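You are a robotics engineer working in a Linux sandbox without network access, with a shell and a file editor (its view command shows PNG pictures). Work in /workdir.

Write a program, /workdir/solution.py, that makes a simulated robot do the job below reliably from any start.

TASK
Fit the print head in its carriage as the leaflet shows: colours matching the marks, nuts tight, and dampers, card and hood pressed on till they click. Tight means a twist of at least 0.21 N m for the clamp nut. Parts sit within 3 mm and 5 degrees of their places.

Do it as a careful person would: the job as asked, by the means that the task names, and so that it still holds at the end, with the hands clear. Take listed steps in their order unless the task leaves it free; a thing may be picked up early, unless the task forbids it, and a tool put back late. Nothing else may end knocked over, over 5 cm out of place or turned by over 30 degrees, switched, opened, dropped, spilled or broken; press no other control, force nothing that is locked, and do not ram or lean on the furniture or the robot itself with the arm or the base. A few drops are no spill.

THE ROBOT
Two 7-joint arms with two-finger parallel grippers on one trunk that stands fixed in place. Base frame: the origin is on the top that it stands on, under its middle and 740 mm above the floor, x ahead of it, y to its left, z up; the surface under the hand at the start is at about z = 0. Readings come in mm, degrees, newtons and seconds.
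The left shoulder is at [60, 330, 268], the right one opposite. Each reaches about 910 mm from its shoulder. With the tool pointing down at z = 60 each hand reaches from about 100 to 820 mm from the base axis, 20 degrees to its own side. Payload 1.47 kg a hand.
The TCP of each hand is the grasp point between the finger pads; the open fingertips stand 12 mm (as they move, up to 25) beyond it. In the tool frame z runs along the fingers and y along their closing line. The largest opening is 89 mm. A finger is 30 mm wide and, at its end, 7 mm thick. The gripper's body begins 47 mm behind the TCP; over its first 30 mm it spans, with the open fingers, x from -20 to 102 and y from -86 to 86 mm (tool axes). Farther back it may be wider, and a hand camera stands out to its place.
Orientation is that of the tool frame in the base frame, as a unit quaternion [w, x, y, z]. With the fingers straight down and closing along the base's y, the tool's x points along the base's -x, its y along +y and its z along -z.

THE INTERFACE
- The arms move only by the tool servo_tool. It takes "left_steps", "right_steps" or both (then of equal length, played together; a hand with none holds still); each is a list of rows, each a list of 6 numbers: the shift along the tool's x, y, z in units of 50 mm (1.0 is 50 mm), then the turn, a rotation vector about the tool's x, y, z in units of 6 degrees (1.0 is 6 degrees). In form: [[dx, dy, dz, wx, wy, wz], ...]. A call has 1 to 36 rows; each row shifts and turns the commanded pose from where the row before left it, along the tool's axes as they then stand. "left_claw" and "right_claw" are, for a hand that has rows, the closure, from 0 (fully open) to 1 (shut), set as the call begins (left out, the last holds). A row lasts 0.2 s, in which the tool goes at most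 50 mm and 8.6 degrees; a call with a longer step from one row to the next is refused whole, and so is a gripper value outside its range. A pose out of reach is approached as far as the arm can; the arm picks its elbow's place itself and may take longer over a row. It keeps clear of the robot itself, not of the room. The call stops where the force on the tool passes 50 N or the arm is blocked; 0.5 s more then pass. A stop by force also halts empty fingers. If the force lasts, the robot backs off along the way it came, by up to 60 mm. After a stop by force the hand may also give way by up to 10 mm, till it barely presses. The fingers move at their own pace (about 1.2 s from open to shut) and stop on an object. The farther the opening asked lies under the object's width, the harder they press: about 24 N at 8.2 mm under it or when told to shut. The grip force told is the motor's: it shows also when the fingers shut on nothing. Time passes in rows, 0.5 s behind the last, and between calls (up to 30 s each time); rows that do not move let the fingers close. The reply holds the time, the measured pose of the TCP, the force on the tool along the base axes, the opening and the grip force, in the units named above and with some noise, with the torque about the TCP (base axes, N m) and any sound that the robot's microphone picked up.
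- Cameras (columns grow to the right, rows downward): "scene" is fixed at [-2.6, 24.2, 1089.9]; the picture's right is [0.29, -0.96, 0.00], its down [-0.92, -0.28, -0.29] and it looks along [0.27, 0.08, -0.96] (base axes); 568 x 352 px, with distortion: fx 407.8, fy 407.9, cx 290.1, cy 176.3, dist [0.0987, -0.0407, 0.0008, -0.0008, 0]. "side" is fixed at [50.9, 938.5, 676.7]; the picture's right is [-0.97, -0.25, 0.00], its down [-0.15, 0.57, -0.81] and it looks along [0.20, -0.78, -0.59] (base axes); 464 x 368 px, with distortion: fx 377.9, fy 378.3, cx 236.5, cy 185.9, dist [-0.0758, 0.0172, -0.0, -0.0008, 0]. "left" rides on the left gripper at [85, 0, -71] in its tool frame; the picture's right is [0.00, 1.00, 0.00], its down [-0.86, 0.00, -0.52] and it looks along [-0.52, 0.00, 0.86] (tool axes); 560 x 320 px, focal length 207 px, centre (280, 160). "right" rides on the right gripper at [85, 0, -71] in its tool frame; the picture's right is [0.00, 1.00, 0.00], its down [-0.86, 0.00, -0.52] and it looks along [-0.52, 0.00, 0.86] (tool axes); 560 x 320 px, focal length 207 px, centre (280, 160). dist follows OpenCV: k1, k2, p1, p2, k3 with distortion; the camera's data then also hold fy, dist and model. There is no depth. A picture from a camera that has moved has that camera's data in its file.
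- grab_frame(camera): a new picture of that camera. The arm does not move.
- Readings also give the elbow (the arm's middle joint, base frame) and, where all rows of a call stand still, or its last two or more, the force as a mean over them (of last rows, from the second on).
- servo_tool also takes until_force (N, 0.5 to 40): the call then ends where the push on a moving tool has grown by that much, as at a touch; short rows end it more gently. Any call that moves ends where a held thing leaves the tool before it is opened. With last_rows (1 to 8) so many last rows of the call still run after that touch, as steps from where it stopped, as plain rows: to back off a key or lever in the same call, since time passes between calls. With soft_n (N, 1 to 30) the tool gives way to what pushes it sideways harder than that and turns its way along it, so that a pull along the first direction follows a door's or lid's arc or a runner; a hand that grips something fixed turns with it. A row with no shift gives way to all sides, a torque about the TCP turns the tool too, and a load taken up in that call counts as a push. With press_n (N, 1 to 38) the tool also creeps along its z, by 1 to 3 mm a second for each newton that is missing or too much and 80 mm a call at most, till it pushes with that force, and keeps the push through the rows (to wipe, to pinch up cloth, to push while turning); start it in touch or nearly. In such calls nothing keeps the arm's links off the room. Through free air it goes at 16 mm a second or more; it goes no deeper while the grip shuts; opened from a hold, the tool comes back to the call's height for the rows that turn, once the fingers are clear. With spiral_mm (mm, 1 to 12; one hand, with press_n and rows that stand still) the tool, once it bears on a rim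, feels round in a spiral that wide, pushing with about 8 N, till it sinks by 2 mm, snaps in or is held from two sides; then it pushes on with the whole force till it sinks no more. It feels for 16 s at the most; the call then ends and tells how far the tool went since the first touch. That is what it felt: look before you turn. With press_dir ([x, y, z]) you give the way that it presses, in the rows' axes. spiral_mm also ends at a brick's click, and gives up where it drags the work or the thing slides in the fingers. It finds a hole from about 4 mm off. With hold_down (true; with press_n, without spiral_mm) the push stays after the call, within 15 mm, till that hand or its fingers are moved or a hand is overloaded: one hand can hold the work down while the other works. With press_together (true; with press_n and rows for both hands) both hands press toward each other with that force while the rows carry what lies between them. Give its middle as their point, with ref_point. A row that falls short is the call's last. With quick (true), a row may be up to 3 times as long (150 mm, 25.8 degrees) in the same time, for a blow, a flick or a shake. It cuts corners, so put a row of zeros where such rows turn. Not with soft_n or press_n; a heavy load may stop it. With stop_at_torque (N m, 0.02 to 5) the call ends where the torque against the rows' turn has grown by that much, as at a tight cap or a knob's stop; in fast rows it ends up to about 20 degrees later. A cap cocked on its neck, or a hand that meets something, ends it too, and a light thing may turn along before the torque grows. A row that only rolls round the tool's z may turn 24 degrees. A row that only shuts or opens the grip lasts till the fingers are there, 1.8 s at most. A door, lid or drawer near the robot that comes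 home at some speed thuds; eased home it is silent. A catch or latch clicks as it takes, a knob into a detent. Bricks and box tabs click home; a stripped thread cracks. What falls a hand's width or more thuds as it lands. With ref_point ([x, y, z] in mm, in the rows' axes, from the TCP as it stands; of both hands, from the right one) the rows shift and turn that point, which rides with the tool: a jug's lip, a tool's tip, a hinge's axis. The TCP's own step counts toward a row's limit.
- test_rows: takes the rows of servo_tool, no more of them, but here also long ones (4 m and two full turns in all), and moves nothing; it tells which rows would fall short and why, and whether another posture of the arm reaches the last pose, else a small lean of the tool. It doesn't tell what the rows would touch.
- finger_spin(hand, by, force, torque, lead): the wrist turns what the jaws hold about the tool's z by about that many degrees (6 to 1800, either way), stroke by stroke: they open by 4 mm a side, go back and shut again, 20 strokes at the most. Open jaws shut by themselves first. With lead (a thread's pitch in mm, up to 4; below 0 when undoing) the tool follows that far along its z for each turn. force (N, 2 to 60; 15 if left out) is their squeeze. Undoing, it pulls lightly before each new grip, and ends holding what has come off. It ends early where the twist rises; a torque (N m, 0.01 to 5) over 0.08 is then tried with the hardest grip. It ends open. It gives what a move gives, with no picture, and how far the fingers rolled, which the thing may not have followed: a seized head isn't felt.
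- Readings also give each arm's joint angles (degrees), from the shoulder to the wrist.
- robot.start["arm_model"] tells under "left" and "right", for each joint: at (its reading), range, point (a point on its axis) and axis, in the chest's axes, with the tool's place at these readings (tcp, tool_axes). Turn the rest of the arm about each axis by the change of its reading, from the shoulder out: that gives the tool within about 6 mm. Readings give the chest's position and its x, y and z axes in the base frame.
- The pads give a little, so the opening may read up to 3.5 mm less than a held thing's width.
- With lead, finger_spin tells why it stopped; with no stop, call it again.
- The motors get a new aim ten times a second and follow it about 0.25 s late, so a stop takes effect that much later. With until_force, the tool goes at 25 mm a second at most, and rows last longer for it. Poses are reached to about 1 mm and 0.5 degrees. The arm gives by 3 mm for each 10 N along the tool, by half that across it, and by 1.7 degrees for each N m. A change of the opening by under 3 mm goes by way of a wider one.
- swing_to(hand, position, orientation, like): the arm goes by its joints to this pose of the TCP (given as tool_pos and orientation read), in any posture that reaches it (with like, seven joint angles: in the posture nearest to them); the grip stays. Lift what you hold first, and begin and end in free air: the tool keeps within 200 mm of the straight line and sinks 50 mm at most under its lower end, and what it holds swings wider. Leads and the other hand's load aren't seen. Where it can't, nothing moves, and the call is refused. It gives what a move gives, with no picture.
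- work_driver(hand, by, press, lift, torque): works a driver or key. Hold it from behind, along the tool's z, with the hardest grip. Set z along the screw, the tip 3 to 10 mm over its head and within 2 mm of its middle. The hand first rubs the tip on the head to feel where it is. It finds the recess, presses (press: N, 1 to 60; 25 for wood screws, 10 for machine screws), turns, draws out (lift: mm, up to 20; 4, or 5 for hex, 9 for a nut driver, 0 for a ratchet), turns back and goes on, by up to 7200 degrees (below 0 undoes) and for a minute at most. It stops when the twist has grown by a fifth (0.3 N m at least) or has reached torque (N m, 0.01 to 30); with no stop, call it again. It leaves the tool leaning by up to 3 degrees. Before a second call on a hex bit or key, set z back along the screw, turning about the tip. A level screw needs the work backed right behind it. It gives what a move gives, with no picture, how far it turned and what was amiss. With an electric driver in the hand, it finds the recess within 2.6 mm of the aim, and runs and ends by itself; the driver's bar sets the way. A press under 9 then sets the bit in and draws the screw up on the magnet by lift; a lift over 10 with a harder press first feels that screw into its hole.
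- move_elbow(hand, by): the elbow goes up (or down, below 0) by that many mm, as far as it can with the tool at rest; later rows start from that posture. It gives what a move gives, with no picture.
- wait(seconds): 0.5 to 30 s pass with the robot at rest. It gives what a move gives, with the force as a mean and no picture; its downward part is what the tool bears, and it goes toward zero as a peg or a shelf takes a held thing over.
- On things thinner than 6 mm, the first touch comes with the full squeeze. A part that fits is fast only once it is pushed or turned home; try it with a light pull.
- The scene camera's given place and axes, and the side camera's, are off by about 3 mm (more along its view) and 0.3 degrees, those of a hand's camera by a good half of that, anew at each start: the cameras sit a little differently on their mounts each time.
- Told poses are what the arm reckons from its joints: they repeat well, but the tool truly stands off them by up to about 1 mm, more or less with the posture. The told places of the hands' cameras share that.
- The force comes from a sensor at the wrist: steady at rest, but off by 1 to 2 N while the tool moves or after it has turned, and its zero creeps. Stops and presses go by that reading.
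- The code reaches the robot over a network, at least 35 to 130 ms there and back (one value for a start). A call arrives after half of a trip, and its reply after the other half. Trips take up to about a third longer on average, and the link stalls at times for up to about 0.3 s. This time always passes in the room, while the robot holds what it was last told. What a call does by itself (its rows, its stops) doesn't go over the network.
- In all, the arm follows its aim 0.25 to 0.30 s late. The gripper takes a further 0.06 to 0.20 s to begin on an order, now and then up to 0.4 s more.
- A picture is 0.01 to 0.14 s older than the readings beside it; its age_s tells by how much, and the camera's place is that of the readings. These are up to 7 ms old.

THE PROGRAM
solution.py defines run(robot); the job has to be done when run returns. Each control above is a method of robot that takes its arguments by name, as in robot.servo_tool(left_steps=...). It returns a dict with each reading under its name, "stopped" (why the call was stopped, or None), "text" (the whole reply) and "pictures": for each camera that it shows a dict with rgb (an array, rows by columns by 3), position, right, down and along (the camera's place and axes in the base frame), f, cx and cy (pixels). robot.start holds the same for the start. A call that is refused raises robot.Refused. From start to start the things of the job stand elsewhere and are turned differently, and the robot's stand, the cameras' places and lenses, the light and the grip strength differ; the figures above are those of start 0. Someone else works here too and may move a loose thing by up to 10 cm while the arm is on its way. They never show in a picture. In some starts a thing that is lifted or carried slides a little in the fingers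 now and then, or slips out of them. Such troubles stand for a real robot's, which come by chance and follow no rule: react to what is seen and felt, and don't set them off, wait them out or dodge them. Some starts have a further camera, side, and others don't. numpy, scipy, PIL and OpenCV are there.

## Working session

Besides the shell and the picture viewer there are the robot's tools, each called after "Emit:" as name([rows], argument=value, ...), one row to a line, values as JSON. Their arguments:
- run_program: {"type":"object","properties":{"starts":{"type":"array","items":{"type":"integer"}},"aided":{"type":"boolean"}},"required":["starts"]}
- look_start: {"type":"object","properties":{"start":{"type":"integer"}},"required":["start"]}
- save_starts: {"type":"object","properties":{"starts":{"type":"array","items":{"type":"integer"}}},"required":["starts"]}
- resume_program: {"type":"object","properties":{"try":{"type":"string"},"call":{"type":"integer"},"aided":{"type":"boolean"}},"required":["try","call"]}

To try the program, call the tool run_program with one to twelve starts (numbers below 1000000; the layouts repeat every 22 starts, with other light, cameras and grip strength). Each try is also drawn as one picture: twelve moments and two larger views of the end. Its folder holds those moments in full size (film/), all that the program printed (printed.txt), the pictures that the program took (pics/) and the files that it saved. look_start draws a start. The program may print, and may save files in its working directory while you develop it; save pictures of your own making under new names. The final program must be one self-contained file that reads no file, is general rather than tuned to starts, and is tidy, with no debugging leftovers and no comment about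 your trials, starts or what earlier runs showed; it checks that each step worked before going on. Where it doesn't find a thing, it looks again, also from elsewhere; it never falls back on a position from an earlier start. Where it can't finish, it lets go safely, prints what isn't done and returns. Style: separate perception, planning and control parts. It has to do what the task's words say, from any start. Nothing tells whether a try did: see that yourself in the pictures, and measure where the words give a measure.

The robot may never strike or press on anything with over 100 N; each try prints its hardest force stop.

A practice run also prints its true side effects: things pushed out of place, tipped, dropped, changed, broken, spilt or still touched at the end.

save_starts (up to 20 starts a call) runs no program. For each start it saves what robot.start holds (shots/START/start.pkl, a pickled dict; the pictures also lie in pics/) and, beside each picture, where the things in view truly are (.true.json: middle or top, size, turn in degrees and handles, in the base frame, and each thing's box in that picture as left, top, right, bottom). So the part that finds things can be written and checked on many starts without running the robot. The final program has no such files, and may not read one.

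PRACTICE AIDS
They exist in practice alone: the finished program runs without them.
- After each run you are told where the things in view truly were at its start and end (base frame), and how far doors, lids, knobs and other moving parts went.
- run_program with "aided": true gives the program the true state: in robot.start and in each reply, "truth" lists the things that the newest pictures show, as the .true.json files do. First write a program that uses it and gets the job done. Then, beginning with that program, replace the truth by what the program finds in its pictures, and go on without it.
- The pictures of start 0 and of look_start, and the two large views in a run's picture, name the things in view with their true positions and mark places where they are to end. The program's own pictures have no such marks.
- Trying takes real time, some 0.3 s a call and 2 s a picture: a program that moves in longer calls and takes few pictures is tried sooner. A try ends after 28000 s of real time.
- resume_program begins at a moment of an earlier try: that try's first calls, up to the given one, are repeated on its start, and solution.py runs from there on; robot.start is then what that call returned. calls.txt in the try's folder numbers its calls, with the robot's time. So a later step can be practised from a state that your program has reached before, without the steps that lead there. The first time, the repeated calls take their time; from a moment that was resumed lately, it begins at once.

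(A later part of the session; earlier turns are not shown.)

```bash
cd /workdir; cat src/00_head.py src/10_shape.py src/12_things.py src/14_robot.py
```

```text
"""Fits a print head in its carriage: head, clamp frame, nuts, dampers, driver card, hood.

The file has five parts: geometry, shapes of the things, perception, planning and control;
the job itself comes last. Lengths are in mm, angles in degrees, poses are 4 x 4 matrices.
"""
import contextlib
import functools
import heapq
import itertools
import math
from collections import Counter, namedtuple

import cv2
import numpy as np
from scipy.ndimage import distance_transform_edt
from scipy.spatial.transform import Rotation

# ======================================================================================
# Geometry
# ======================================================================================

X, Y, Z = np.eye(3)


def unit(v):
    return v / np.linalg.norm(v, axis=-1, keepdims=True)


def norm(v):
    return float(np.linalg.norm(v))


def shift(x=0.0, y=0.0, z=0.0):
    pose = np.eye(4)
    pose[:3, 3] = x, y, z
    return pose


def turn(rotation_vector):
    pose = np.eye(4)
    pose[:3, :3] = cv2.Rodrigues(np.radians(np.asarray(rotation_vector, float)))[0]
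    return pose


def flat_pose(x, y, yaw=0.0, z=0.0):
    return shift(x, y, z) @ turn(Z * yaw)


def inverse(pose):
    result = np.eye(4)
    result[:3, :3] = pose[:3, :3].T
    result[:3, 3] = -pose[:3, :3].T @ pose[:3, 3]
    return result


def apply(pose, points):
    return np.asarray(points, float) @ pose[:3, :3].T + pose[:3, 3]


def place_of(pose):
    return pose[:3, 3]


def turn_of(pose):
    return Rotation.from_matrix(pose[:3, :3]).as_rotvec(degrees=True)


def heading_of(way):
    return math.degrees(math.atan2(way[1], way[0]))


def yaw_of(pose):
    return heading_of(pose[:, 0])


def angle_between(a, b):
    return math.degrees(math.atan2(norm(np.cross(a, b)), float(np.dot(a, b))))


def turn_onto(a, b):
    """The shortest turn that takes direction a to direction b."""
    axis = np.cross(a, b)
    if norm(axis) < 1e-9:
        axis = np.cross(a, X if abs(a[0]) < 0.9 else Y)
    return turn(unit(axis) * angle_between(a, b))


def about(point, rotation):
    return shift(*point) @ rotation @ shift(*-np.asarray(point, float))


def wrap(angle, period=360.0):
    return (angle + period / 2) % period - period / 2


def box_corners(low, high):
    return np.array(list(itertools.product(*zip(low, high))), float)



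def nudge(values):
    """The pose for a shift and a rotation vector."""
    return shift(*values[:3]) @ turn(values[3:6])


def flat_poses(places, yaws):
    poses = np.tile(np.eye(4), (len(places), 1, 1))
    poses[:, :3, :3] = Rotation.from_rotvec(np.outer(yaws, Z), degrees=True).as_matrix()
    poses[:, :2, 3] = places[:, :2]
    return poses

# ======================================================================================
# Shapes
# ======================================================================================

Solid = namedtuple("Solid", "low high paint axis")
Body = namedtuple("Body", "shape pose")


def block(size_x, size_y, bottom, top, paint, x=0.0, y=0.0, axis=None):
    return Solid((x - size_x / 2, y - size_y / 2, bottom), (x + size_x / 2, y + size_y / 2, top), paint, axis)


def rod(diameter, bottom, top, paint, x=0.0, y=0.0):
    return block(diameter, diameter, bottom, top, paint, x, y, axis=2)


def ring(outer, inner, bottom, top, paint):
    wall_x, wall_y = (outer[0] - inner[0]) / 2, (outer[1] - inner[1]) / 2
    return [solid for side in (-1, 1) for solid in (
        block(outer[0], wall_y, bottom, top, paint, y=side * (outer[1] - wall_y) / 2),
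        block(wall_x, outer[1], bottom, top, paint, x=side * (outer[0] - wall_x) / 2))]


# Colours of upward faces in a picture that is scaled so that the bench has its own colour.
PAINTS = {
    "bench": (190, 175, 148), "dark": (62, 62, 64), "black": (50, 49, 48), "steel": (185, 183, 178),
    "cream": (212, 205, 185), "grey": (140, 142, 145), "red": (178, 48, 35), "orange": (218, 115, 52),
    "cyan": (55, 150, 205), "magenta": (205, 70, 135), "yellow": (222, 190, 55), "white": (218, 215, 208),
    "green": (62, 135, 78), "brass": (175, 135, 45), "glass": (155, 150, 143), "slate": (108, 122, 135),
    "label": (208, 203, 192), "paper": (200, 196, 186), "print": (95, 85, 80), "any": (128, 128, 128),
}
# Darkest and brightest shade, sheen, and warmth of the shade, for the paints that have little colour.
LIGHTING = {
    "bench": (0.5, 1.08, 0, 0.2), "dark": (0.4, 1.1, 45, 1), "black": (0.4, 1, 70, 1), "steel": (0.55, 1.4, 10, 1),
    "cream": (0.8, 1.25, 10, 1), "grey": (0.55, 1.15, 20, 1.3), "white": (0.65, 1.2, 10, 1.1),
    "glass": (0.7, 1.2, 15, 1), "label": (0.6, 1.2, 10, 1.6), "paper": (0.75, 1.25, 10, 1), "slate": (0.6, 1.2, 25, 0.6),
}
PAINT = {name: index for index, name in enumerate(PAINTS)}
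GLOSSY = [PAINT["steel"], PAINT["brass"]]
DARK = [PAINT["black"], PAINT["dark"], PAINT["grey"]]
PALE = [PAINT["white"], PAINT["glass"]]
PALETTE = np.array(list(PAINTS.values()), np.float32)


class Shape:
    """A rigid thing made of painted blocks and rods that are square to its own axes."""

    def __init__(self, solids):
        self.solids = solids
        self.lows = np.array([s.low for s in solids], float)
        self.highs = np.array([s.high for s in solids], float)
        self.centres, self.halves = (self.lows + self.highs) / 2, (self.highs - self.lows) / 2
        self.radial = np.array([np.zeros(3) if s.axis is None else 1 - np.eye(3)[s.axis] for s in solids])
        self.paints = np.array([PAINT[s.paint] for s in solids])
        self.low, self.high = self.lows.min(0), self.highs.max(0)
        self.middle = (self.low + self.high) / 2
        self.corners = box_corners(self.low, self.high)
        self.hulls = [self._hull(s) for s in solids]
        self.points = np.vstack(self.hulls)
        self._edges = {}

    @staticmethod
    def _circle(solid, count):
        """Unit vectors round a rod's axis, with that axis and the rod's radius."""
        a, b, axis = np.roll(np.eye(3), 2 - solid.axis, axis=0)
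        angles = (np.arange(count)[:, None] + 0.5) * 2 * np.pi / count
        return a * np.cos(angles) + b * np.sin(angles), axis, a @ np.subtract(solid.high, solid.low) / 2

    @staticmethod
    def _ends(solid):
        ends = np.tile(np.add(solid.low, solid.high) / 2, (2, 1))
        ends[:, solid.axis] = solid.low[solid.axis], solid.high[solid.axis]
        return ends

    def _hull(self, solid):
        if solid.axis is None:
            return box_corners(solid.low, solid.high)
        spokes, _, radius = self._circle(solid, 16)
        return np.vstack([end + radius * spokes for end in self._ends(solid)])

    @staticmethod
    def _line(a, b, spacing):
        count = max(1, round(norm(b - a) / spacing))
        return a + np.outer((np.arange(count) + 0.5) / count, b - a), np.tile(unit(b - a), (count, 1))

    def _fixed_edges(self, spacing):
        pieces = []
        for solid in self.solids:
            if solid.axis is None:
                corners = box_corners(solid.low, solid.high)
                pieces += [self._line(corners[i], corners[i | bit], spacing) for i in range(8) for bit in (1, 2, 4)
                           if not i & bit and norm(corners[i] - corners[i | bit]) > spacing]
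            else:
                count = max(6, round(2 * np.pi * self._circle(solid, 1)[2] / spacing))
                spokes, axis, radius = self._circle(solid, count)
                pieces += [(end + radius * spokes, np.cross(axis, spokes)) for end in self._ends(solid)]
        return np.vstack([p for p, _ in pieces]), np.vstack([t for _, t in pieces])

    def edges(self, eye, spacing):
        """Points on all edges and outlines as seen from the eye, with the edges' directions."""
        if spacing not in self._edges:
            self._edges[spacing] = self._fixed_edges(spacing)
        pieces = [self._edges[spacing]]
        for solid in self.solids:
            if solid.axis is not None and solid.high[solid.axis] - solid.low[solid.axis] > spacing:
                (a, b), (_, axis, radius) = self._ends(solid), self._circle(solid, 1)
                aside = np.cross(axis, eye - a)
                if norm(aside) > radius:
                    share = radius / norm(aside)
                    for sign in (-1, 1):
                        spoke = share * np.cross(unit(aside), axis) + sign * math.sqrt(1 - share ** 2) * unit(aside)
                        pieces.append(self._line(a + radius * spoke, b + radius * spoke, spacing))
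        return np.vstack([p for p, _ in pieces]), np.vstack([t for _, t in pieces])

    def skin(self):
        """Spots all over the surface: their places, normals, areas and paints."""
        spacing, spots = norm(self.high - self.low) ** 0.75 / 5.5, []
        for solid, low, high, paint in zip(self.solids, self.lows, self.highs, self.paints):
            counts = np.maximum(np.round((high - low) / spacing), 1)
            cell, middle = (high - low) / counts, (low + high) / 2
            ticks = [low[k] + cell[k] * (np.arange(counts[k]) + 0.5) for k in range(3)]
            for k, side in itertools.product(range(3) if solid.axis is None else [solid.axis], (-1, 1)):
                for place in itertools.product(*ticks[:k], [high[k] if side > 0 else low[k]], *ticks[k + 1:]):
                    if solid.axis is None or norm(np.delete((place - middle) / (high - low), k)) < 0.5:
                        spots.append((place, side * np.eye(3)[k], cell.prod() / cell[k], paint))
            if solid.axis is not None:
                spokes, axis, radius = self._circle(solid, max(4, round(3 * counts[solid.axis - 1])))
                area = 2 * np.pi * radius / len(spokes) * cell[solid.axis]
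                spots += [(middle + radius * spoke + (tick - middle[solid.axis]) * axis, spoke, area, paint)
                          for spoke in spokes for tick in ticks[solid.axis]]
        places, normals, areas, paints = (np.array(column) for column in zip(*spots))
        bare = ~self.contains(places + 0.05 * normals) & (areas > 0.08 * spacing ** 2)
        return places[bare].astype(np.float32), normals[bare].astype(np.float32), areas[bare], paints[bare]

    def contains(self, points):
        offsets = (points[:, None] - self.centres) / self.halves
        return ((np.abs(offsets).max(2) < 1) & (np.linalg.norm(offsets * self.radial, axis=2) < 1)).any(1)

    def cast(self, eye, rays):
        """For each unit ray: the distance to the first opaque face, its paint and normal, and that to glass."""
        count = len(rays)
        depth, glass = np.full(count, np.inf), np.full(count, np.inf)
        paint, normal = np.zeros(count, int), np.zeros((count, 3))
        slopes = 1 / np.where(np.abs(rays) < 1e-9, 1e-9, rays)
        a, b = (self.low - eye) * slopes, (self.high - eye) * slopes
        near = np.flatnonzero(np.maximum(a, b).min(1) >= np.maximum(np.minimum(a, b).max(1), 0))
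        rays, slopes = rays[near], slopes[near].T
        for solid, low, high, colour in zip(self.solids, self.lows, self.highs, self.paints) if len(near) else ():
            a, b = (low - eye)[:, None] * slopes, (high - eye)[:, None] * slopes
            entries, leave = np.minimum(a, b), np.maximum(a, b).min(0)
            enter = entries.max(0)
            hit = np.flatnonzero((leave > enter) & (enter > 0))
            if not len(hit):
                continue
            enter, ray = enter[hit], rays[hit]
            face = -np.eye(3)[entries[:, hit].argmax(0)] * np.sign(ray)
            if solid.axis is not None:
                radial = 1 - np.eye(3)[solid.axis]
                offset, flat, radius = (eye - (low + high) / 2) * radial, ray * radial, (high - low) @ radial / 4
                square, half = np.maximum((flat * flat).sum(1), 1e-12), flat @ offset
                inside = half ** 2 - square * (offset @ offset - radius ** 2)
                root = np.sqrt(np.maximum(inside, 0))
                first, second = (-half - root) / square, (root - half) / square
                face = np.where((first > enter)[:, None], (offset + flat * first[:, None]) / radius, face)
                enter = np.maximum(first, enter)
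                enter[(inside <= 0) | (enter >= np.minimum(second, leave[hit]))] = np.inf
            index = near[hit]
            if colour == PAINT["glass"]:
                glass[index] = np.minimum(glass[index], enter)
            else:
                closer = enter < depth[index]
                depth[index[closer]], paint[index[closer]], normal[index[closer]] = enter[closer], colour, face[closer]
        return depth, paint, normal, glass


INKS = ("black", "cyan", "magenta", "yellow", "white")
INK_X = {ink: 22.0 * (index - 2) for index, ink in enumerate(INKS)}
STUD_X = 85.0


def damper_shape(ink):
    return Shape([block(13.5, 29.5, 0, 35, ink), rod(7.5, 35, 39.7, "brass"), block(13.9, 17, 14, 31, "label", axis=0)])


# Every thing has its origin under its middle, on the surface that it stands on.
SHAPES = {
    "carriage": Shape([
        block(248, 128, 0, 3.5, "steel", y=15), block(208, 115, 3.5, 16, "dark", y=15.7),
        *ring((143.5, 55.3), (135.6, 47.8), 16, 25, "dark"),
        *[solid for side in (-1, 1) for solid in (
            rod(22, 16, 40, "dark", x=side * STUD_X), rod(6, 40, 55, "steel", x=side * STUD_X),
            rod(3.6, 16, 23, "brass", x=side * 14, y=58))],
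        block(54.4, 18.4, 16, 16.1, "cream", y=58),
        *[block(16, 10, 16, 16.1, ink, x=INK_X[ink], y=-35) for ink in INKS[1:]]]),
    "head": Shape([
        block(132, 44, 0, 24, "grey"),
        *[block(13.5, 28, 24, 24.1, ink, x=INK_X[ink]) for ink in INKS],
        *[rod(4.4, 24, 33, "steel", x=INK_X[ink]) for ink in INKS],
        *[block(3, 28, 24, 28, "grey", x=x) for x in (-33, -11, 11, 33)]]),
    "frame": Shape([
        *ring((132, 56), (108, 36), 0, 7.5, "red"), *ring((113.5, 41.5), (108, 36), 7.5, 12.7, "red"),
        *[block(33, 28, 0, 7.5, "red", x=side * 82.5) for side in (-1, 1)],
        *[rod(7, -0.1, 7.6, "dark", x=side * STUD_X) for side in (-1, 1)]]),
    "nut": Shape([rod(27, 8.5, 19.3, "orange"), rod(17, 0, 8.5, "brass")]),
    **{ink: damper_shape(ink) for ink in INKS},
    "card": Shape([
        block(49.4, 13.5, 0, 10.5, "green"), block(49.4, 2.4, 10.5, 29.7, "green"),
        block(49.4, 11.5, 29.7, 45.5, "green"), *[block(9, 4, 17, 26.5, "black", x=x) for x in (-15, 0, 15)]]),
    "hood": Shape([*ring((121.5, 49.5), (115.2, 43.2), 0, 7.8, "black"), block(121.3, 49.3, 7.8, 37.7, "glass")]),
    "peg board": Shape([block(220, 56, 0, 8, "slate"), *[rod(3.6, 8, 16, "slate", x=42 * k) for k in range(-2, 3)]]),
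    "leaflet": Shape([
        *[block(10, 240, -1, 0, "paper", x=x, y=120) for x in (-204, -67, 67, 204)],
        *[block(420, 9, -1, 0, "paper", y=y) for y in (5, 292)],
        *[block(60, 22, -1, 0, "print", x=x, y=y) for x in (-134, 0, 134) for y in (38, 120, 210)]]),
}
LEAFLET_LEAN = 62.0
LEAFLET_STAND = Shape([block(430, 305, -120, 2, "any", y=149)])
WALL = Shape([block(4000, 400, 0, 1500, "any", y=200)])

# The ways in which a thing may lie, as turns from upright.
UPRIGHT, UPSIDE_DOWN = [(0, 0, 0)], [(180, 0, 0)]
ON_SIDE, ON_OTHER_SIDE, ON_END, ON_OTHER_END = [(90, 0, 0)], [(-90, 0, 0)], [(0, 90, 0)], [(0, -90, 0)]

Kind = namedtuple("Kind", "paints width lies")
KINDS = {
    "carriage": Kind(["dark"], 150, UPRIGHT),
    "peg board": Kind(["slate"], 130, UPRIGHT),
    "frame": Kind(["red"], 130, UPRIGHT + UPSIDE_DOWN),
    "head": Kind(["grey", "cyan", "magenta", "yellow"], 80, UPRIGHT + ON_SIDE + ON_OTHER_SIDE),
    "hood": Kind(["glass", "black"], 80, UPRIGHT + ON_SIDE + UPSIDE_DOWN),
    "card": Kind(["green"], 40, UPRIGHT + ON_SIDE + ON_END + UPSIDE_DOWN),
    "nut": Kind(["orange"], 28, UPRIGHT + UPSIDE_DOWN + ON_SIDE + [(37.5, 0, 0)]),
    **{ink: Kind([ink], 28, UPRIGHT + ON_SIDE + ON_END) for ink in (*INKS[1:4], "black", "white")},
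}

# Where each part goes in the carriage, in the leaflet's order; how far above that it first meets its rim or pin;
# and how far above that it may still stand when it has gone in but is not yet pressed or turned home.
Seat = namedtuple("Seat", "pose entry catch")
SEATS = {
    "head": Seat(shift(z=16), 9, 2), "frame": Seat(shift(z=40), 15, 2),
    "nut 1": Seat(shift(-STUD_X, 0, 48), 7, 9), "nut 2": Seat(shift(STUD_X, 0, 48), 7, 9),
    **{ink: Seat(shift(INK_X[ink], 0, 40), 9, 5.5) for ink in INKS},
    "card": Seat(shift(0, 58, 16), 7, 4.5), "hood": Seat(shift(z=48), 5, 3.5),
}


def kind_of(name):
    return name.rstrip(" 12")


def symmetries_of(name):
    """The turns that leave a part as it is."""
    return [turn(Z * yaw) for yaw in range(0, 360, {"head": 360, "nut": 30}.get(kind_of(name), 180))]


def resting(shape, lie):
    """The pose of a shape that lies on the bench in this way, with its middle over the origin."""
    pose = turn(lie)
    return shift(*-apply(pose, shape.middle)[:2], -apply(pose, shape.points)[:, 2].min()) @ pose


def middle_of(body):
    return apply(body.pose, body.shape.middle)


def lowest_of(body):
    return apply(body.pose, body.shape.points)[:, 2].min()


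def tilt_of(pose):
    return angle_between(pose[:3, 2], Z)


# The arms, from the shoulder out: the way to each joint from the one before, and its axis.
JOINTS = (((0, 0, 0), Z), ((0, 0, 0), Y), ((0, 0, 293), Z), ((52.5, 0, 0), Y),
          ((-77.5, 0, 342.5), Z), ((0, 0, 0), Y), ((-76, 0, 246.8), Z))
# Shoulder and elbow angles that hold the hand high, from well out to close in.
FOLDS = ((-10, 108), (-35, 132), (-52, 143), (-68, 152))
WIDEST = 88.9
CAMERA_PLACE, CAMERA_AIM = np.array([85.0, 0, -71]), unit(np.array([-0.52, 0, 0.86]))


def casing(*spans):
    return Shape([Solid(span[0:6:2], span[1:6:2], "any", span[6]) for span in spans])


ARM_FOOT = casing((-64, 64, -64, 64, -268, -235, 2), (-59, 59, -59, 59, -235, -100, 2),
                  (-100, -40, -30, 30, -260, -205, None))
ARM_LINKS = (
    casing((-47, 47, -47, 47, -110, 0, 2), (-50, 50, -62, 52, -50, 50, 1)),
    casing((-49, 49, -118, -60, -49, 49, 1), (-46, 46, -116, -60, 0, 115, None), (-44, 44, -85, 44, 75, 185, None)),
    casing((-44, 44, -44, 44, -110, -40, 2), (-30, 95, -44, 62, -70, 42, None)),
    casing((-85, 44, 52, 108, -44, 100, None), (-119, -30, -42, 90, 55, 175, None)),
    casing((-42, 42, -42, 42, -175, -100, 2), (-36, 36, 0, 85, -130, -60, None), (-38, 38, 40, 92, -70, 38, None)),
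    casing((-40, 40, -44, 44, -40, 40, 1), (-116, -10, -41, 41, -40, 62, None)))
POLE = (
    Body(Shape([rod(104, 0, 80, "any"), block(196, 60, 72, 118, "any", x=-16)]), np.eye(4)),
    Body(Shape([rod(40, 0, 700, "any"), block(130, 130, 680, 830, "any", x=25)]), shift(z=100) @ turn(Y * -14.6)))


def fingertip(opening):
    """How far the fingertips stand beyond the TCP."""
    return np.sqrt(55 ** 2 - ((opening - 17.9) / 2) ** 2) - 30


@functools.lru_cache(maxsize=None)
def fingers_shape(opening):
    tip = fingertip(opening)
    return Shape([block(width, thickness, tip - top, tip - bottom, "any", y=side * (opening + thickness) / 2)
                  for width, thickness, bottom, top in ((30, 7, 0, 12), (31, 13, 12, 38), (31, 28, 38, 57))
                  for side in (-1, 1)])


@functools.lru_cache(maxsize=None)
def palm_shape(opening):
    tip = fingertip(opening)
    return Shape([
        block(30, min(opening + 100, 174), tip - 95, tip - 57, "any"), block(56, 106, -85, -45, "any"),
        block(76, 106, -186, -85, "any"), block(26, 50, -122, -81, "any", x=-47),
        block(36, 28, -102, -65, "any", x=93), block(44, 10, -130, -88, "any", x=58)])


def hand_bodies(tool, opening):
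    return [Body(fingers_shape(round(opening)), tool), Body(palm_shape(round(opening)), tool)]


class Linkage:
    """The kinematics of one arm."""

    def __init__(self, model, chest):
        self.shoulder = np.add(model["point"][0], chest)
        self.foot = Body(ARM_FOOT, shift(*self.shoulder))
        self.signs = np.array([round(model["axis"][0][2]) if axis is Z else 1 for _, axis in JOINTS])
        self.limits = np.array(model["range"], float).T
        self.limits[0, 5] = 5  # The wrist stays bent one way: stretched out, it loses an axis.

    def frames(self, posture):
        """The frames of the six links and that of the tool."""
        frames = [shift(*self.shoulder)]
        for (way, axis), angle in zip(JOINTS, self.signs * posture + [0, 0, 0, 0, 0, 0, 180]):
            step = turn(axis * angle)
            step[:3, 3] = way
            frames.append(frames[-1] @ step)
        return frames[1:]

    def tool(self, posture):
        return self.frames(posture)[-1]

    def heading(self, posture):
        return min(max(heading_of(place_of(self.frames(posture)[4]) - self.shoulder), -170), 170)

    def drawn_up(self, heading, fold, roll):
        return np.array([self.signs[0] * heading, fold[0], 0, fold[1], 0, 180 - sum(fold), roll], float)

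    def bodies(self, posture, opening):
        """Foot, six links, fingers and palm. The right arm is the mirror image of the left."""
        frames, mirror = self.frames(posture), np.diag([1.0, -self.signs[0], 1, 1])
        links = [Body(link, frame @ mirror) for link, frame in zip(ARM_LINKS, frames)]
        return [self.foot, *links, *hand_bodies(frames[-1], opening)]

    def postures(self, tool):
        """The postures that give this tool pose, the easiest first, and how awkward each is."""
        def turns(axis, angles):
            return Rotation.from_rotvec(np.outer(angles, axis)).as_matrix()

        upper, fore = np.add(JOINTS[2][0], JOINTS[3][0]), np.array(JOINTS[4][0])
        roll = np.tile(np.radians(np.arange(-172, 173, 4.0)), 2)
        branch = np.repeat([1, -1], len(roll) // 2)
        axes = tool[:3, :3] @ turns(Z, np.pi - roll)
        wrist = place_of(tool) - self.shoulder - axes @ JOINTS[6][0]
        stretch = ((wrist ** 2).sum(1) - upper @ upper - fore @ fore) / (2 * norm(upper) * norm(fore))
        elbow = np.arccos(np.clip(stretch, -1, 1)) + math.radians(angle_between(upper, fore))
        seen_by_forearm = turns(Y, -elbow) @ upper + fore
        x, y, z = np.einsum("nij,ni->jn", axes, wrist)
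        share = seen_by_forearm[:, 2] / np.hypot(x, z)
        bend = np.arctan2(-x, z) + branch * np.arccos(np.clip(share, -1, 1))
        side = np.sign(seen_by_forearm[:, 0])
        twist = np.arctan2(-y * side, (x * np.cos(bend) + z * np.sin(bend)) * side)
        arm = axes @ turns(Y, -bend) @ turns(Z, -twist) @ turns(Y, -elbow)
        lean = np.where(arm[:, 2, 0] > 0, -1, 1)
        angles = np.column_stack([
            np.arctan2(lean * arm[:, 1, 2], lean * arm[:, 0, 2]), lean * np.arccos(np.clip(arm[:, 2, 2], -1, 1)),
            np.arctan2(lean * arm[:, 2, 1], -lean * arm[:, 2, 0]), elbow, twist, bend, roll])
        postures = wrap(np.degrees(angles) - [0, 0, 0, 90, 0, 0, 0]) + [0, 0, 0, 90, 0, 0, 0]
        postures *= self.signs
        room = np.minimum(postures - self.limits[0], self.limits[1] - postures).min(1)
        awkward = (np.abs(postures[:, 2]) / 60 + 3 * np.abs(arm[:, 2, 1]) + np.abs(postures[:, 4]) / 60
                   + np.maximum(20 - room, 0) / 8 + np.maximum(stretch - 0.85, 0) * 20)
        order = np.flatnonzero((np.abs(stretch) < 0.985) & (np.abs(share) < 1) & (room > 3) & (arm[:, 2, 2] > -0.1))
        order = order[np.argsort(awkward[order])]
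        return postures[order], awkward[order]
```

```bash
cd /workdir; cat src/26_scene.py src/30_space.py; cat dev/mk.sh
```

```text
class Scene:
    """What is known of the things on the bench."""

    def __init__(self):
        self.things, self.last_places, self.fitted = {}, {}, set()
        self.bench = self.footing = None

    def lose(self, name, place):
        """Forgets a thing that was last known to be here."""
        del self.things[name]
        self.last_places[name] = place

    def bodies(self, *without):
        return [body for name, body in self.things.items() if name not in without]

    @property
    def carriage(self):
        return self.things["carriage"].pose

    def seat(self, name):
        return self.carriage @ SEATS[name].pose

    @property
    def wall(self):
        """Everything behind the leaflet counts as wall."""
        if "leaflet" not in self.things:
            return Body(WALL, shift(z=-2000))
        foot = apply(inverse(self.carriage), place_of(self.things["leaflet"].pose))
        return Body(WALL, self.carriage @ shift(y=foot[1] + 205))

    def loose(self):
        return [name for name in self.things if name in SEATS and name not in self.fitted]

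    def open_catches(self):
        """The fitted parts that are held by a catch and can be got at."""
        return self.fitted & ({"card", "hood"} if "hood" in self.fitted else {"card", *INKS})

    def neighbours(self, name, reach):
        """The loose parts within this gap of a thing, the nearest first."""
        around = Boxes([self.things[name]])
        gaps = {each: around.gap(Boxes([self.things[each]]), reach) for each in self.loose() if each != name}
        return sorted((each for each in gaps if gaps[each] < reach), key=gaps.get)

    def misfit(self, name, pose):
        """How far a part at this pose is beside its seat, above it, and turned from it."""
        offset = inverse(self.seat(name)) @ pose
        turned = min(norm(turn_of(offset @ symmetry)) for symmetry in symmetries_of(name))
        return norm(offset[:2, 3]), offset[2, 3], tilt_of(offset) if kind_of(name) == "nut" else turned

    def on_seat(self, name):
        """Whether a part has found its seat, though it may not be home yet."""
        beside, above, turned = self.misfit(name, self.things[name].pose)
        return beside < 2.5 and above < SEATS[name].catch + 1 and turned < 6

    def note_footing(self, feet):
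        """The bench surely reaches as far as these feet and the things that stand on it now."""
        points = np.vstack([apply(pose, shape.points) for shape, pose in [*feet, *self.bodies()]])
        points = apply(inverse(self.carriage), points[np.abs(points[:, 2]) < 5])
        self.footing = [(column.min(), column.max()) for column in points.T[:2]]

    def grid(self, area, margin, cell):
        """Places over an area that is given by its limits along the carriage's x and y."""
        xs, ys = (np.add(limits, (margin, -margin)) for limits in area)
        return grid_of(self.carriage, xs, ys, 0, cell)

    def ground(self, places):
        """These places, raised onto whatever stands there."""
        eye, flat = Z * 1e5, places.reshape(-1, 3)
        depths = [shape.cast(apply(inverse(pose), eye), unit(flat - eye) @ pose[:3, :3])[0]
                  for shape, pose in self.bodies("leaflet", *self.loose())]
        heights = np.maximum(np.linalg.norm(flat - eye, axis=1) - np.min(depths, axis=0), 0)
        return places + heights.reshape(*places.shape[:-1], 1) * Z


# ======================================================================================
# Planning
# ======================================================================================

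DOWN = turn(Y * 180)
FAR = 40.0
# Gaps to keep on the way: to the bench, to the things on it, to all that is large, to the wall, to the arm itself.
TRAVEL_GAPS = np.array([50.0, 14, 16, 10, 26])
WORK_GAPS = np.array([-np.inf, -np.inf, 13, 3, 25])


class Boxes:
    """Bodies as a heap of blocks and rods, for telling gaps."""

    def __init__(self, bodies):
        self.centres = np.vstack([apply(pose, shape.centres) for shape, pose in bodies])
        self.axes = np.array([pose[:3, :3] for shape, pose in bodies for _ in shape.solids])
        self.halves = np.vstack([shape.halves for shape, _ in bodies])
        self.radial = np.vstack([shape.radial for shape, _ in bodies])
        self.extents = self._reach(np.s_[:], np.eye(3)[None])
        self.lowest = (self.centres - self.extents)[:, 2].min()

    def _reach(self, index, directions):
        parts, radial = np.abs(directions @ self.axes[index]) * self.halves[index, None], self.radial[index, None]
        return (parts * (1 - radial)).sum(2) + np.sqrt((parts * parts * radial).sum(2))

    def gap(self, other, most=FAR):
        """The gap between the two heaps is at least this; below zero they may overlap."""
        apart = (np.abs(self.centres[:, None] - other.centres) - self.extents[:, None] - other.extents).max(2)
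        mine, theirs = np.nonzero(apart < most)
        if not len(mine):
            return most
        between = (self.centres[mine] - other.centres[theirs])[:, None]
        a, b = self.axes[mine].transpose(0, 2, 1), other.axes[theirs].transpose(0, 2, 1)
        faces = np.concatenate([a, b], axis=1)
        spokes = between - faces * (faces * between).sum(2, keepdims=True)
        edges = np.cross(a[:, :, None], b[:, None]).reshape(-1, 9, 3)
        directions = unit(np.concatenate([faces, spokes, edges], axis=1) + 1e-9)
        gaps = np.abs((directions * between).sum(2)) - self._reach(mine, directions) - other._reach(theirs, directions)
        return min(most, np.maximum(gaps.max(1), apart[mine, theirs]).min())


def effort(posture, other):
    """About the seconds that a swing between two postures takes, beyond its start."""
    return np.abs(np.subtract(posture, other)).max(-1) / 50


class Space:
    """The room that one arm has to move in."""

    def __init__(self, linkage, things, large, wall):
        self.linkage, self.blinds = linkage, [*things, *large]
        self.things, self.large, self.wall = Boxes(things), Boxes(large), Boxes([wall])

    def gaps(self, posture, opening, load=None):
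        """The gaps as in TRAVEL_GAPS. The load's pose is in the tool frame."""
        bodies = self.linkage.bodies(posture, opening)
        if load:
            bodies.append(Body(load.shape, bodies[-1].pose @ load.pose))
        arm = Boxes(bodies[2:])
        return np.array([arm.lowest, arm.gap(self.things), arm.gap(self.large), arm.gap(self.wall),
                         Boxes(bodies[6:]).gap(Boxes(bodies[:4]))])

    def hand_gap(self, tool, opening):
        """The fingers' gap to the things; the rest of the hand has to keep farther off."""
        fingers, palm = (Boxes([body]) for body in hand_bodies(tool, opening))
        return min(fingers.gap(self.things, 12), palm.gap(self.things, 16) - 4, palm.lowest - 5,
                   fingers.gap(self.large, 16) - 4, palm.gap(self.large, 20) - 8)

    def posture_for(self, tool, opening, near=None, load=None, leeway=0):
        """A free posture for this tool pose, like `near` if that is given, and its cost."""
        postures, costs = self.linkage.postures(tool)
        unlike = np.zeros(len(costs)) if near is None else 10 * effort(postures, near)
        for index in np.argsort(costs + unlike)[:9:3]:
            gaps = self.gaps(postures[index], opening, load)
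            if (gaps >= WORK_GAPS - 2 * leeway).all():
                return postures[index], costs[index] + (FAR - gaps[2:].min()) / 10
        return None, np.inf

    def in_sight(self, eye, point, radius):
        rays = unit(point + radius * 0.5 * np.array([X, -X, Y, -Y]) - eye)
        return all(shape.cast(apply(inverse(pose), eye), rays @ pose[:3, :3])[0].min() > norm(point - eye) - 2 * radius
                   for shape, pose in self.blinds)

    def route(self, start, end, opening, load=None):
        """Postures from start to end with free swings between them, or None."""
        if self.gaps(end, opening)[2] < WORK_GAPS[2] - 5:
            return None
        return Journey(self, start, end, opening, load).route() or Journey(self, start, end, opening, load, 0).route()


class Journey:
    """The search for a way between two postures.

    Where these are cramped, the gaps to keep start as narrow, and widen by so much for each second away from them.
    """

    def __init__(self, space, start, end, opening, load=None, widening=10):
        self.space, self.linkage, self.ends = space, space.linkage, [start, end]
        self.opening, self.load, self.widening = opening, load, widening
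        self.end_gaps = [space.gaps(posture, opening, load) for posture in self.ends]

    def free(self, posture):
        narrowed = [gaps + self.widening * effort(posture, end) for gaps, end in zip(self.end_gaps, self.ends)]
        needed = np.min([TRAVEL_GAPS, *narrowed], axis=0) - 3
        return (self.space.gaps(posture, self.opening, self.load) >= needed).all()

    @staticmethod
    def _steps(start, end):
        count = max(3, int(np.abs(end - start) @ [10, 10, 8, 9, 4, 5, 2] / 22))
        return start + np.outer(np.arange(count + 1) / count, end - start)

    def passable(self, start, end):
        steps = self._steps(start, end)
        coarse_first = sorted(range(1, len(steps) - 1), key=lambda k: -(k & -k))
        return all(self.free(steps[k]) for k in coarse_first)

    def _detours(self):
        """Postures to pass through: each end raised, and the arm drawn up at the ends and between them."""
        headings, postures = [self.linkage.heading(end) for end in self.ends], []
        for end, heading in zip(self.ends, headings):
            raised = [shift(z=rise) @ self.linkage.tool(end) for rise in (35, 80, 170)]
            postures += [self.space.posture_for(tool, self.opening, end, self.load)[0] for tool in raised]
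            postures += [self.linkage.drawn_up(each, fold, end[6])
                         for each in (heading, np.mean(headings)) for fold in FOLDS]
            postures.append(np.r_[self.linkage.drawn_up(heading, FOLDS[0], 0)[:4], end[4:]])
        return [posture for posture in postures if posture is not None and self.free(posture)]

    def _explore(self):
        """Grows random ways from both ends till two meet, and gives the postures on them."""
        random, trees = np.random.default_rng(0), [[[end]] for end in self.ends]
        headings = [self.linkage.heading(end) for end in self.ends]
        for _ in range(500):
            near = trees[0][random.integers(len(trees[0]))][-1]
            heading = random.uniform(min(headings) - 40, max(headings) + 40)
            far = self.linkage.drawn_up(heading, random.choice(FOLDS), random.uniform(-170, 170))
            aim = near + (far - near) * random.choice([0, 0.5, 1]) + random.normal(0, 20, 7)
            aim = np.clip(aim, self.linkage.limits[0] + 5, self.linkage.limits[1] - 5)
            for tree in trees:
                way = min(tree, key=lambda way: norm(way[-1] - aim))
                steps = self._steps(way[-1], aim)
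                reached = len(list(itertools.takewhile(self.free, steps[1:])))
                aim = steps[reached]
                tree.append(way + [aim] if reached else way)
            if reached == len(steps) - 1:
                return trees[0][-1][1:] + trees[1][-1][1:-1]
            trees.reverse()
        return []

    def _shortest(self, stops):
        """The quickest free way through any of these postures, or None. A load is kept low."""
        nodes = self.ends + stops
        tolls = [0, 0] + [1 + place_of(self.linkage.tool(stop))[2] / (60 if self.load else 400) for stop in stops]
        queue, reached = [(0, 0, [0])], set()
        while queue:
            _, spent, way = heapq.heappop(queue)
            here = way[-1]
            if here in reached or len(way) > 1 and not self.passable(nodes[way[-2]], nodes[here]):
                continue
            if here == 1:
                return [nodes[index] for index in way[1:]]
            reached.add(here)
            for there in set(range(len(nodes))) - reached:
                cost = spent + effort(nodes[here], nodes[there]) + tolls[there]
                heapq.heappush(queue, (cost + effort(nodes[there], nodes[1]), cost, way + [there]))
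        return None

    def route(self):
        if self.passable(*self.ends):
            return self.ends[1:]
        detours = self._detours()
        return self._shortest(detours) or self._shortest(detours + self._explore())
cd /workdir; cat src/*.py > /tmp/final.py; cat /tmp/final.py "$@" > solution.py; python3 -m py_compile solution.py && wc -l solution.py
```

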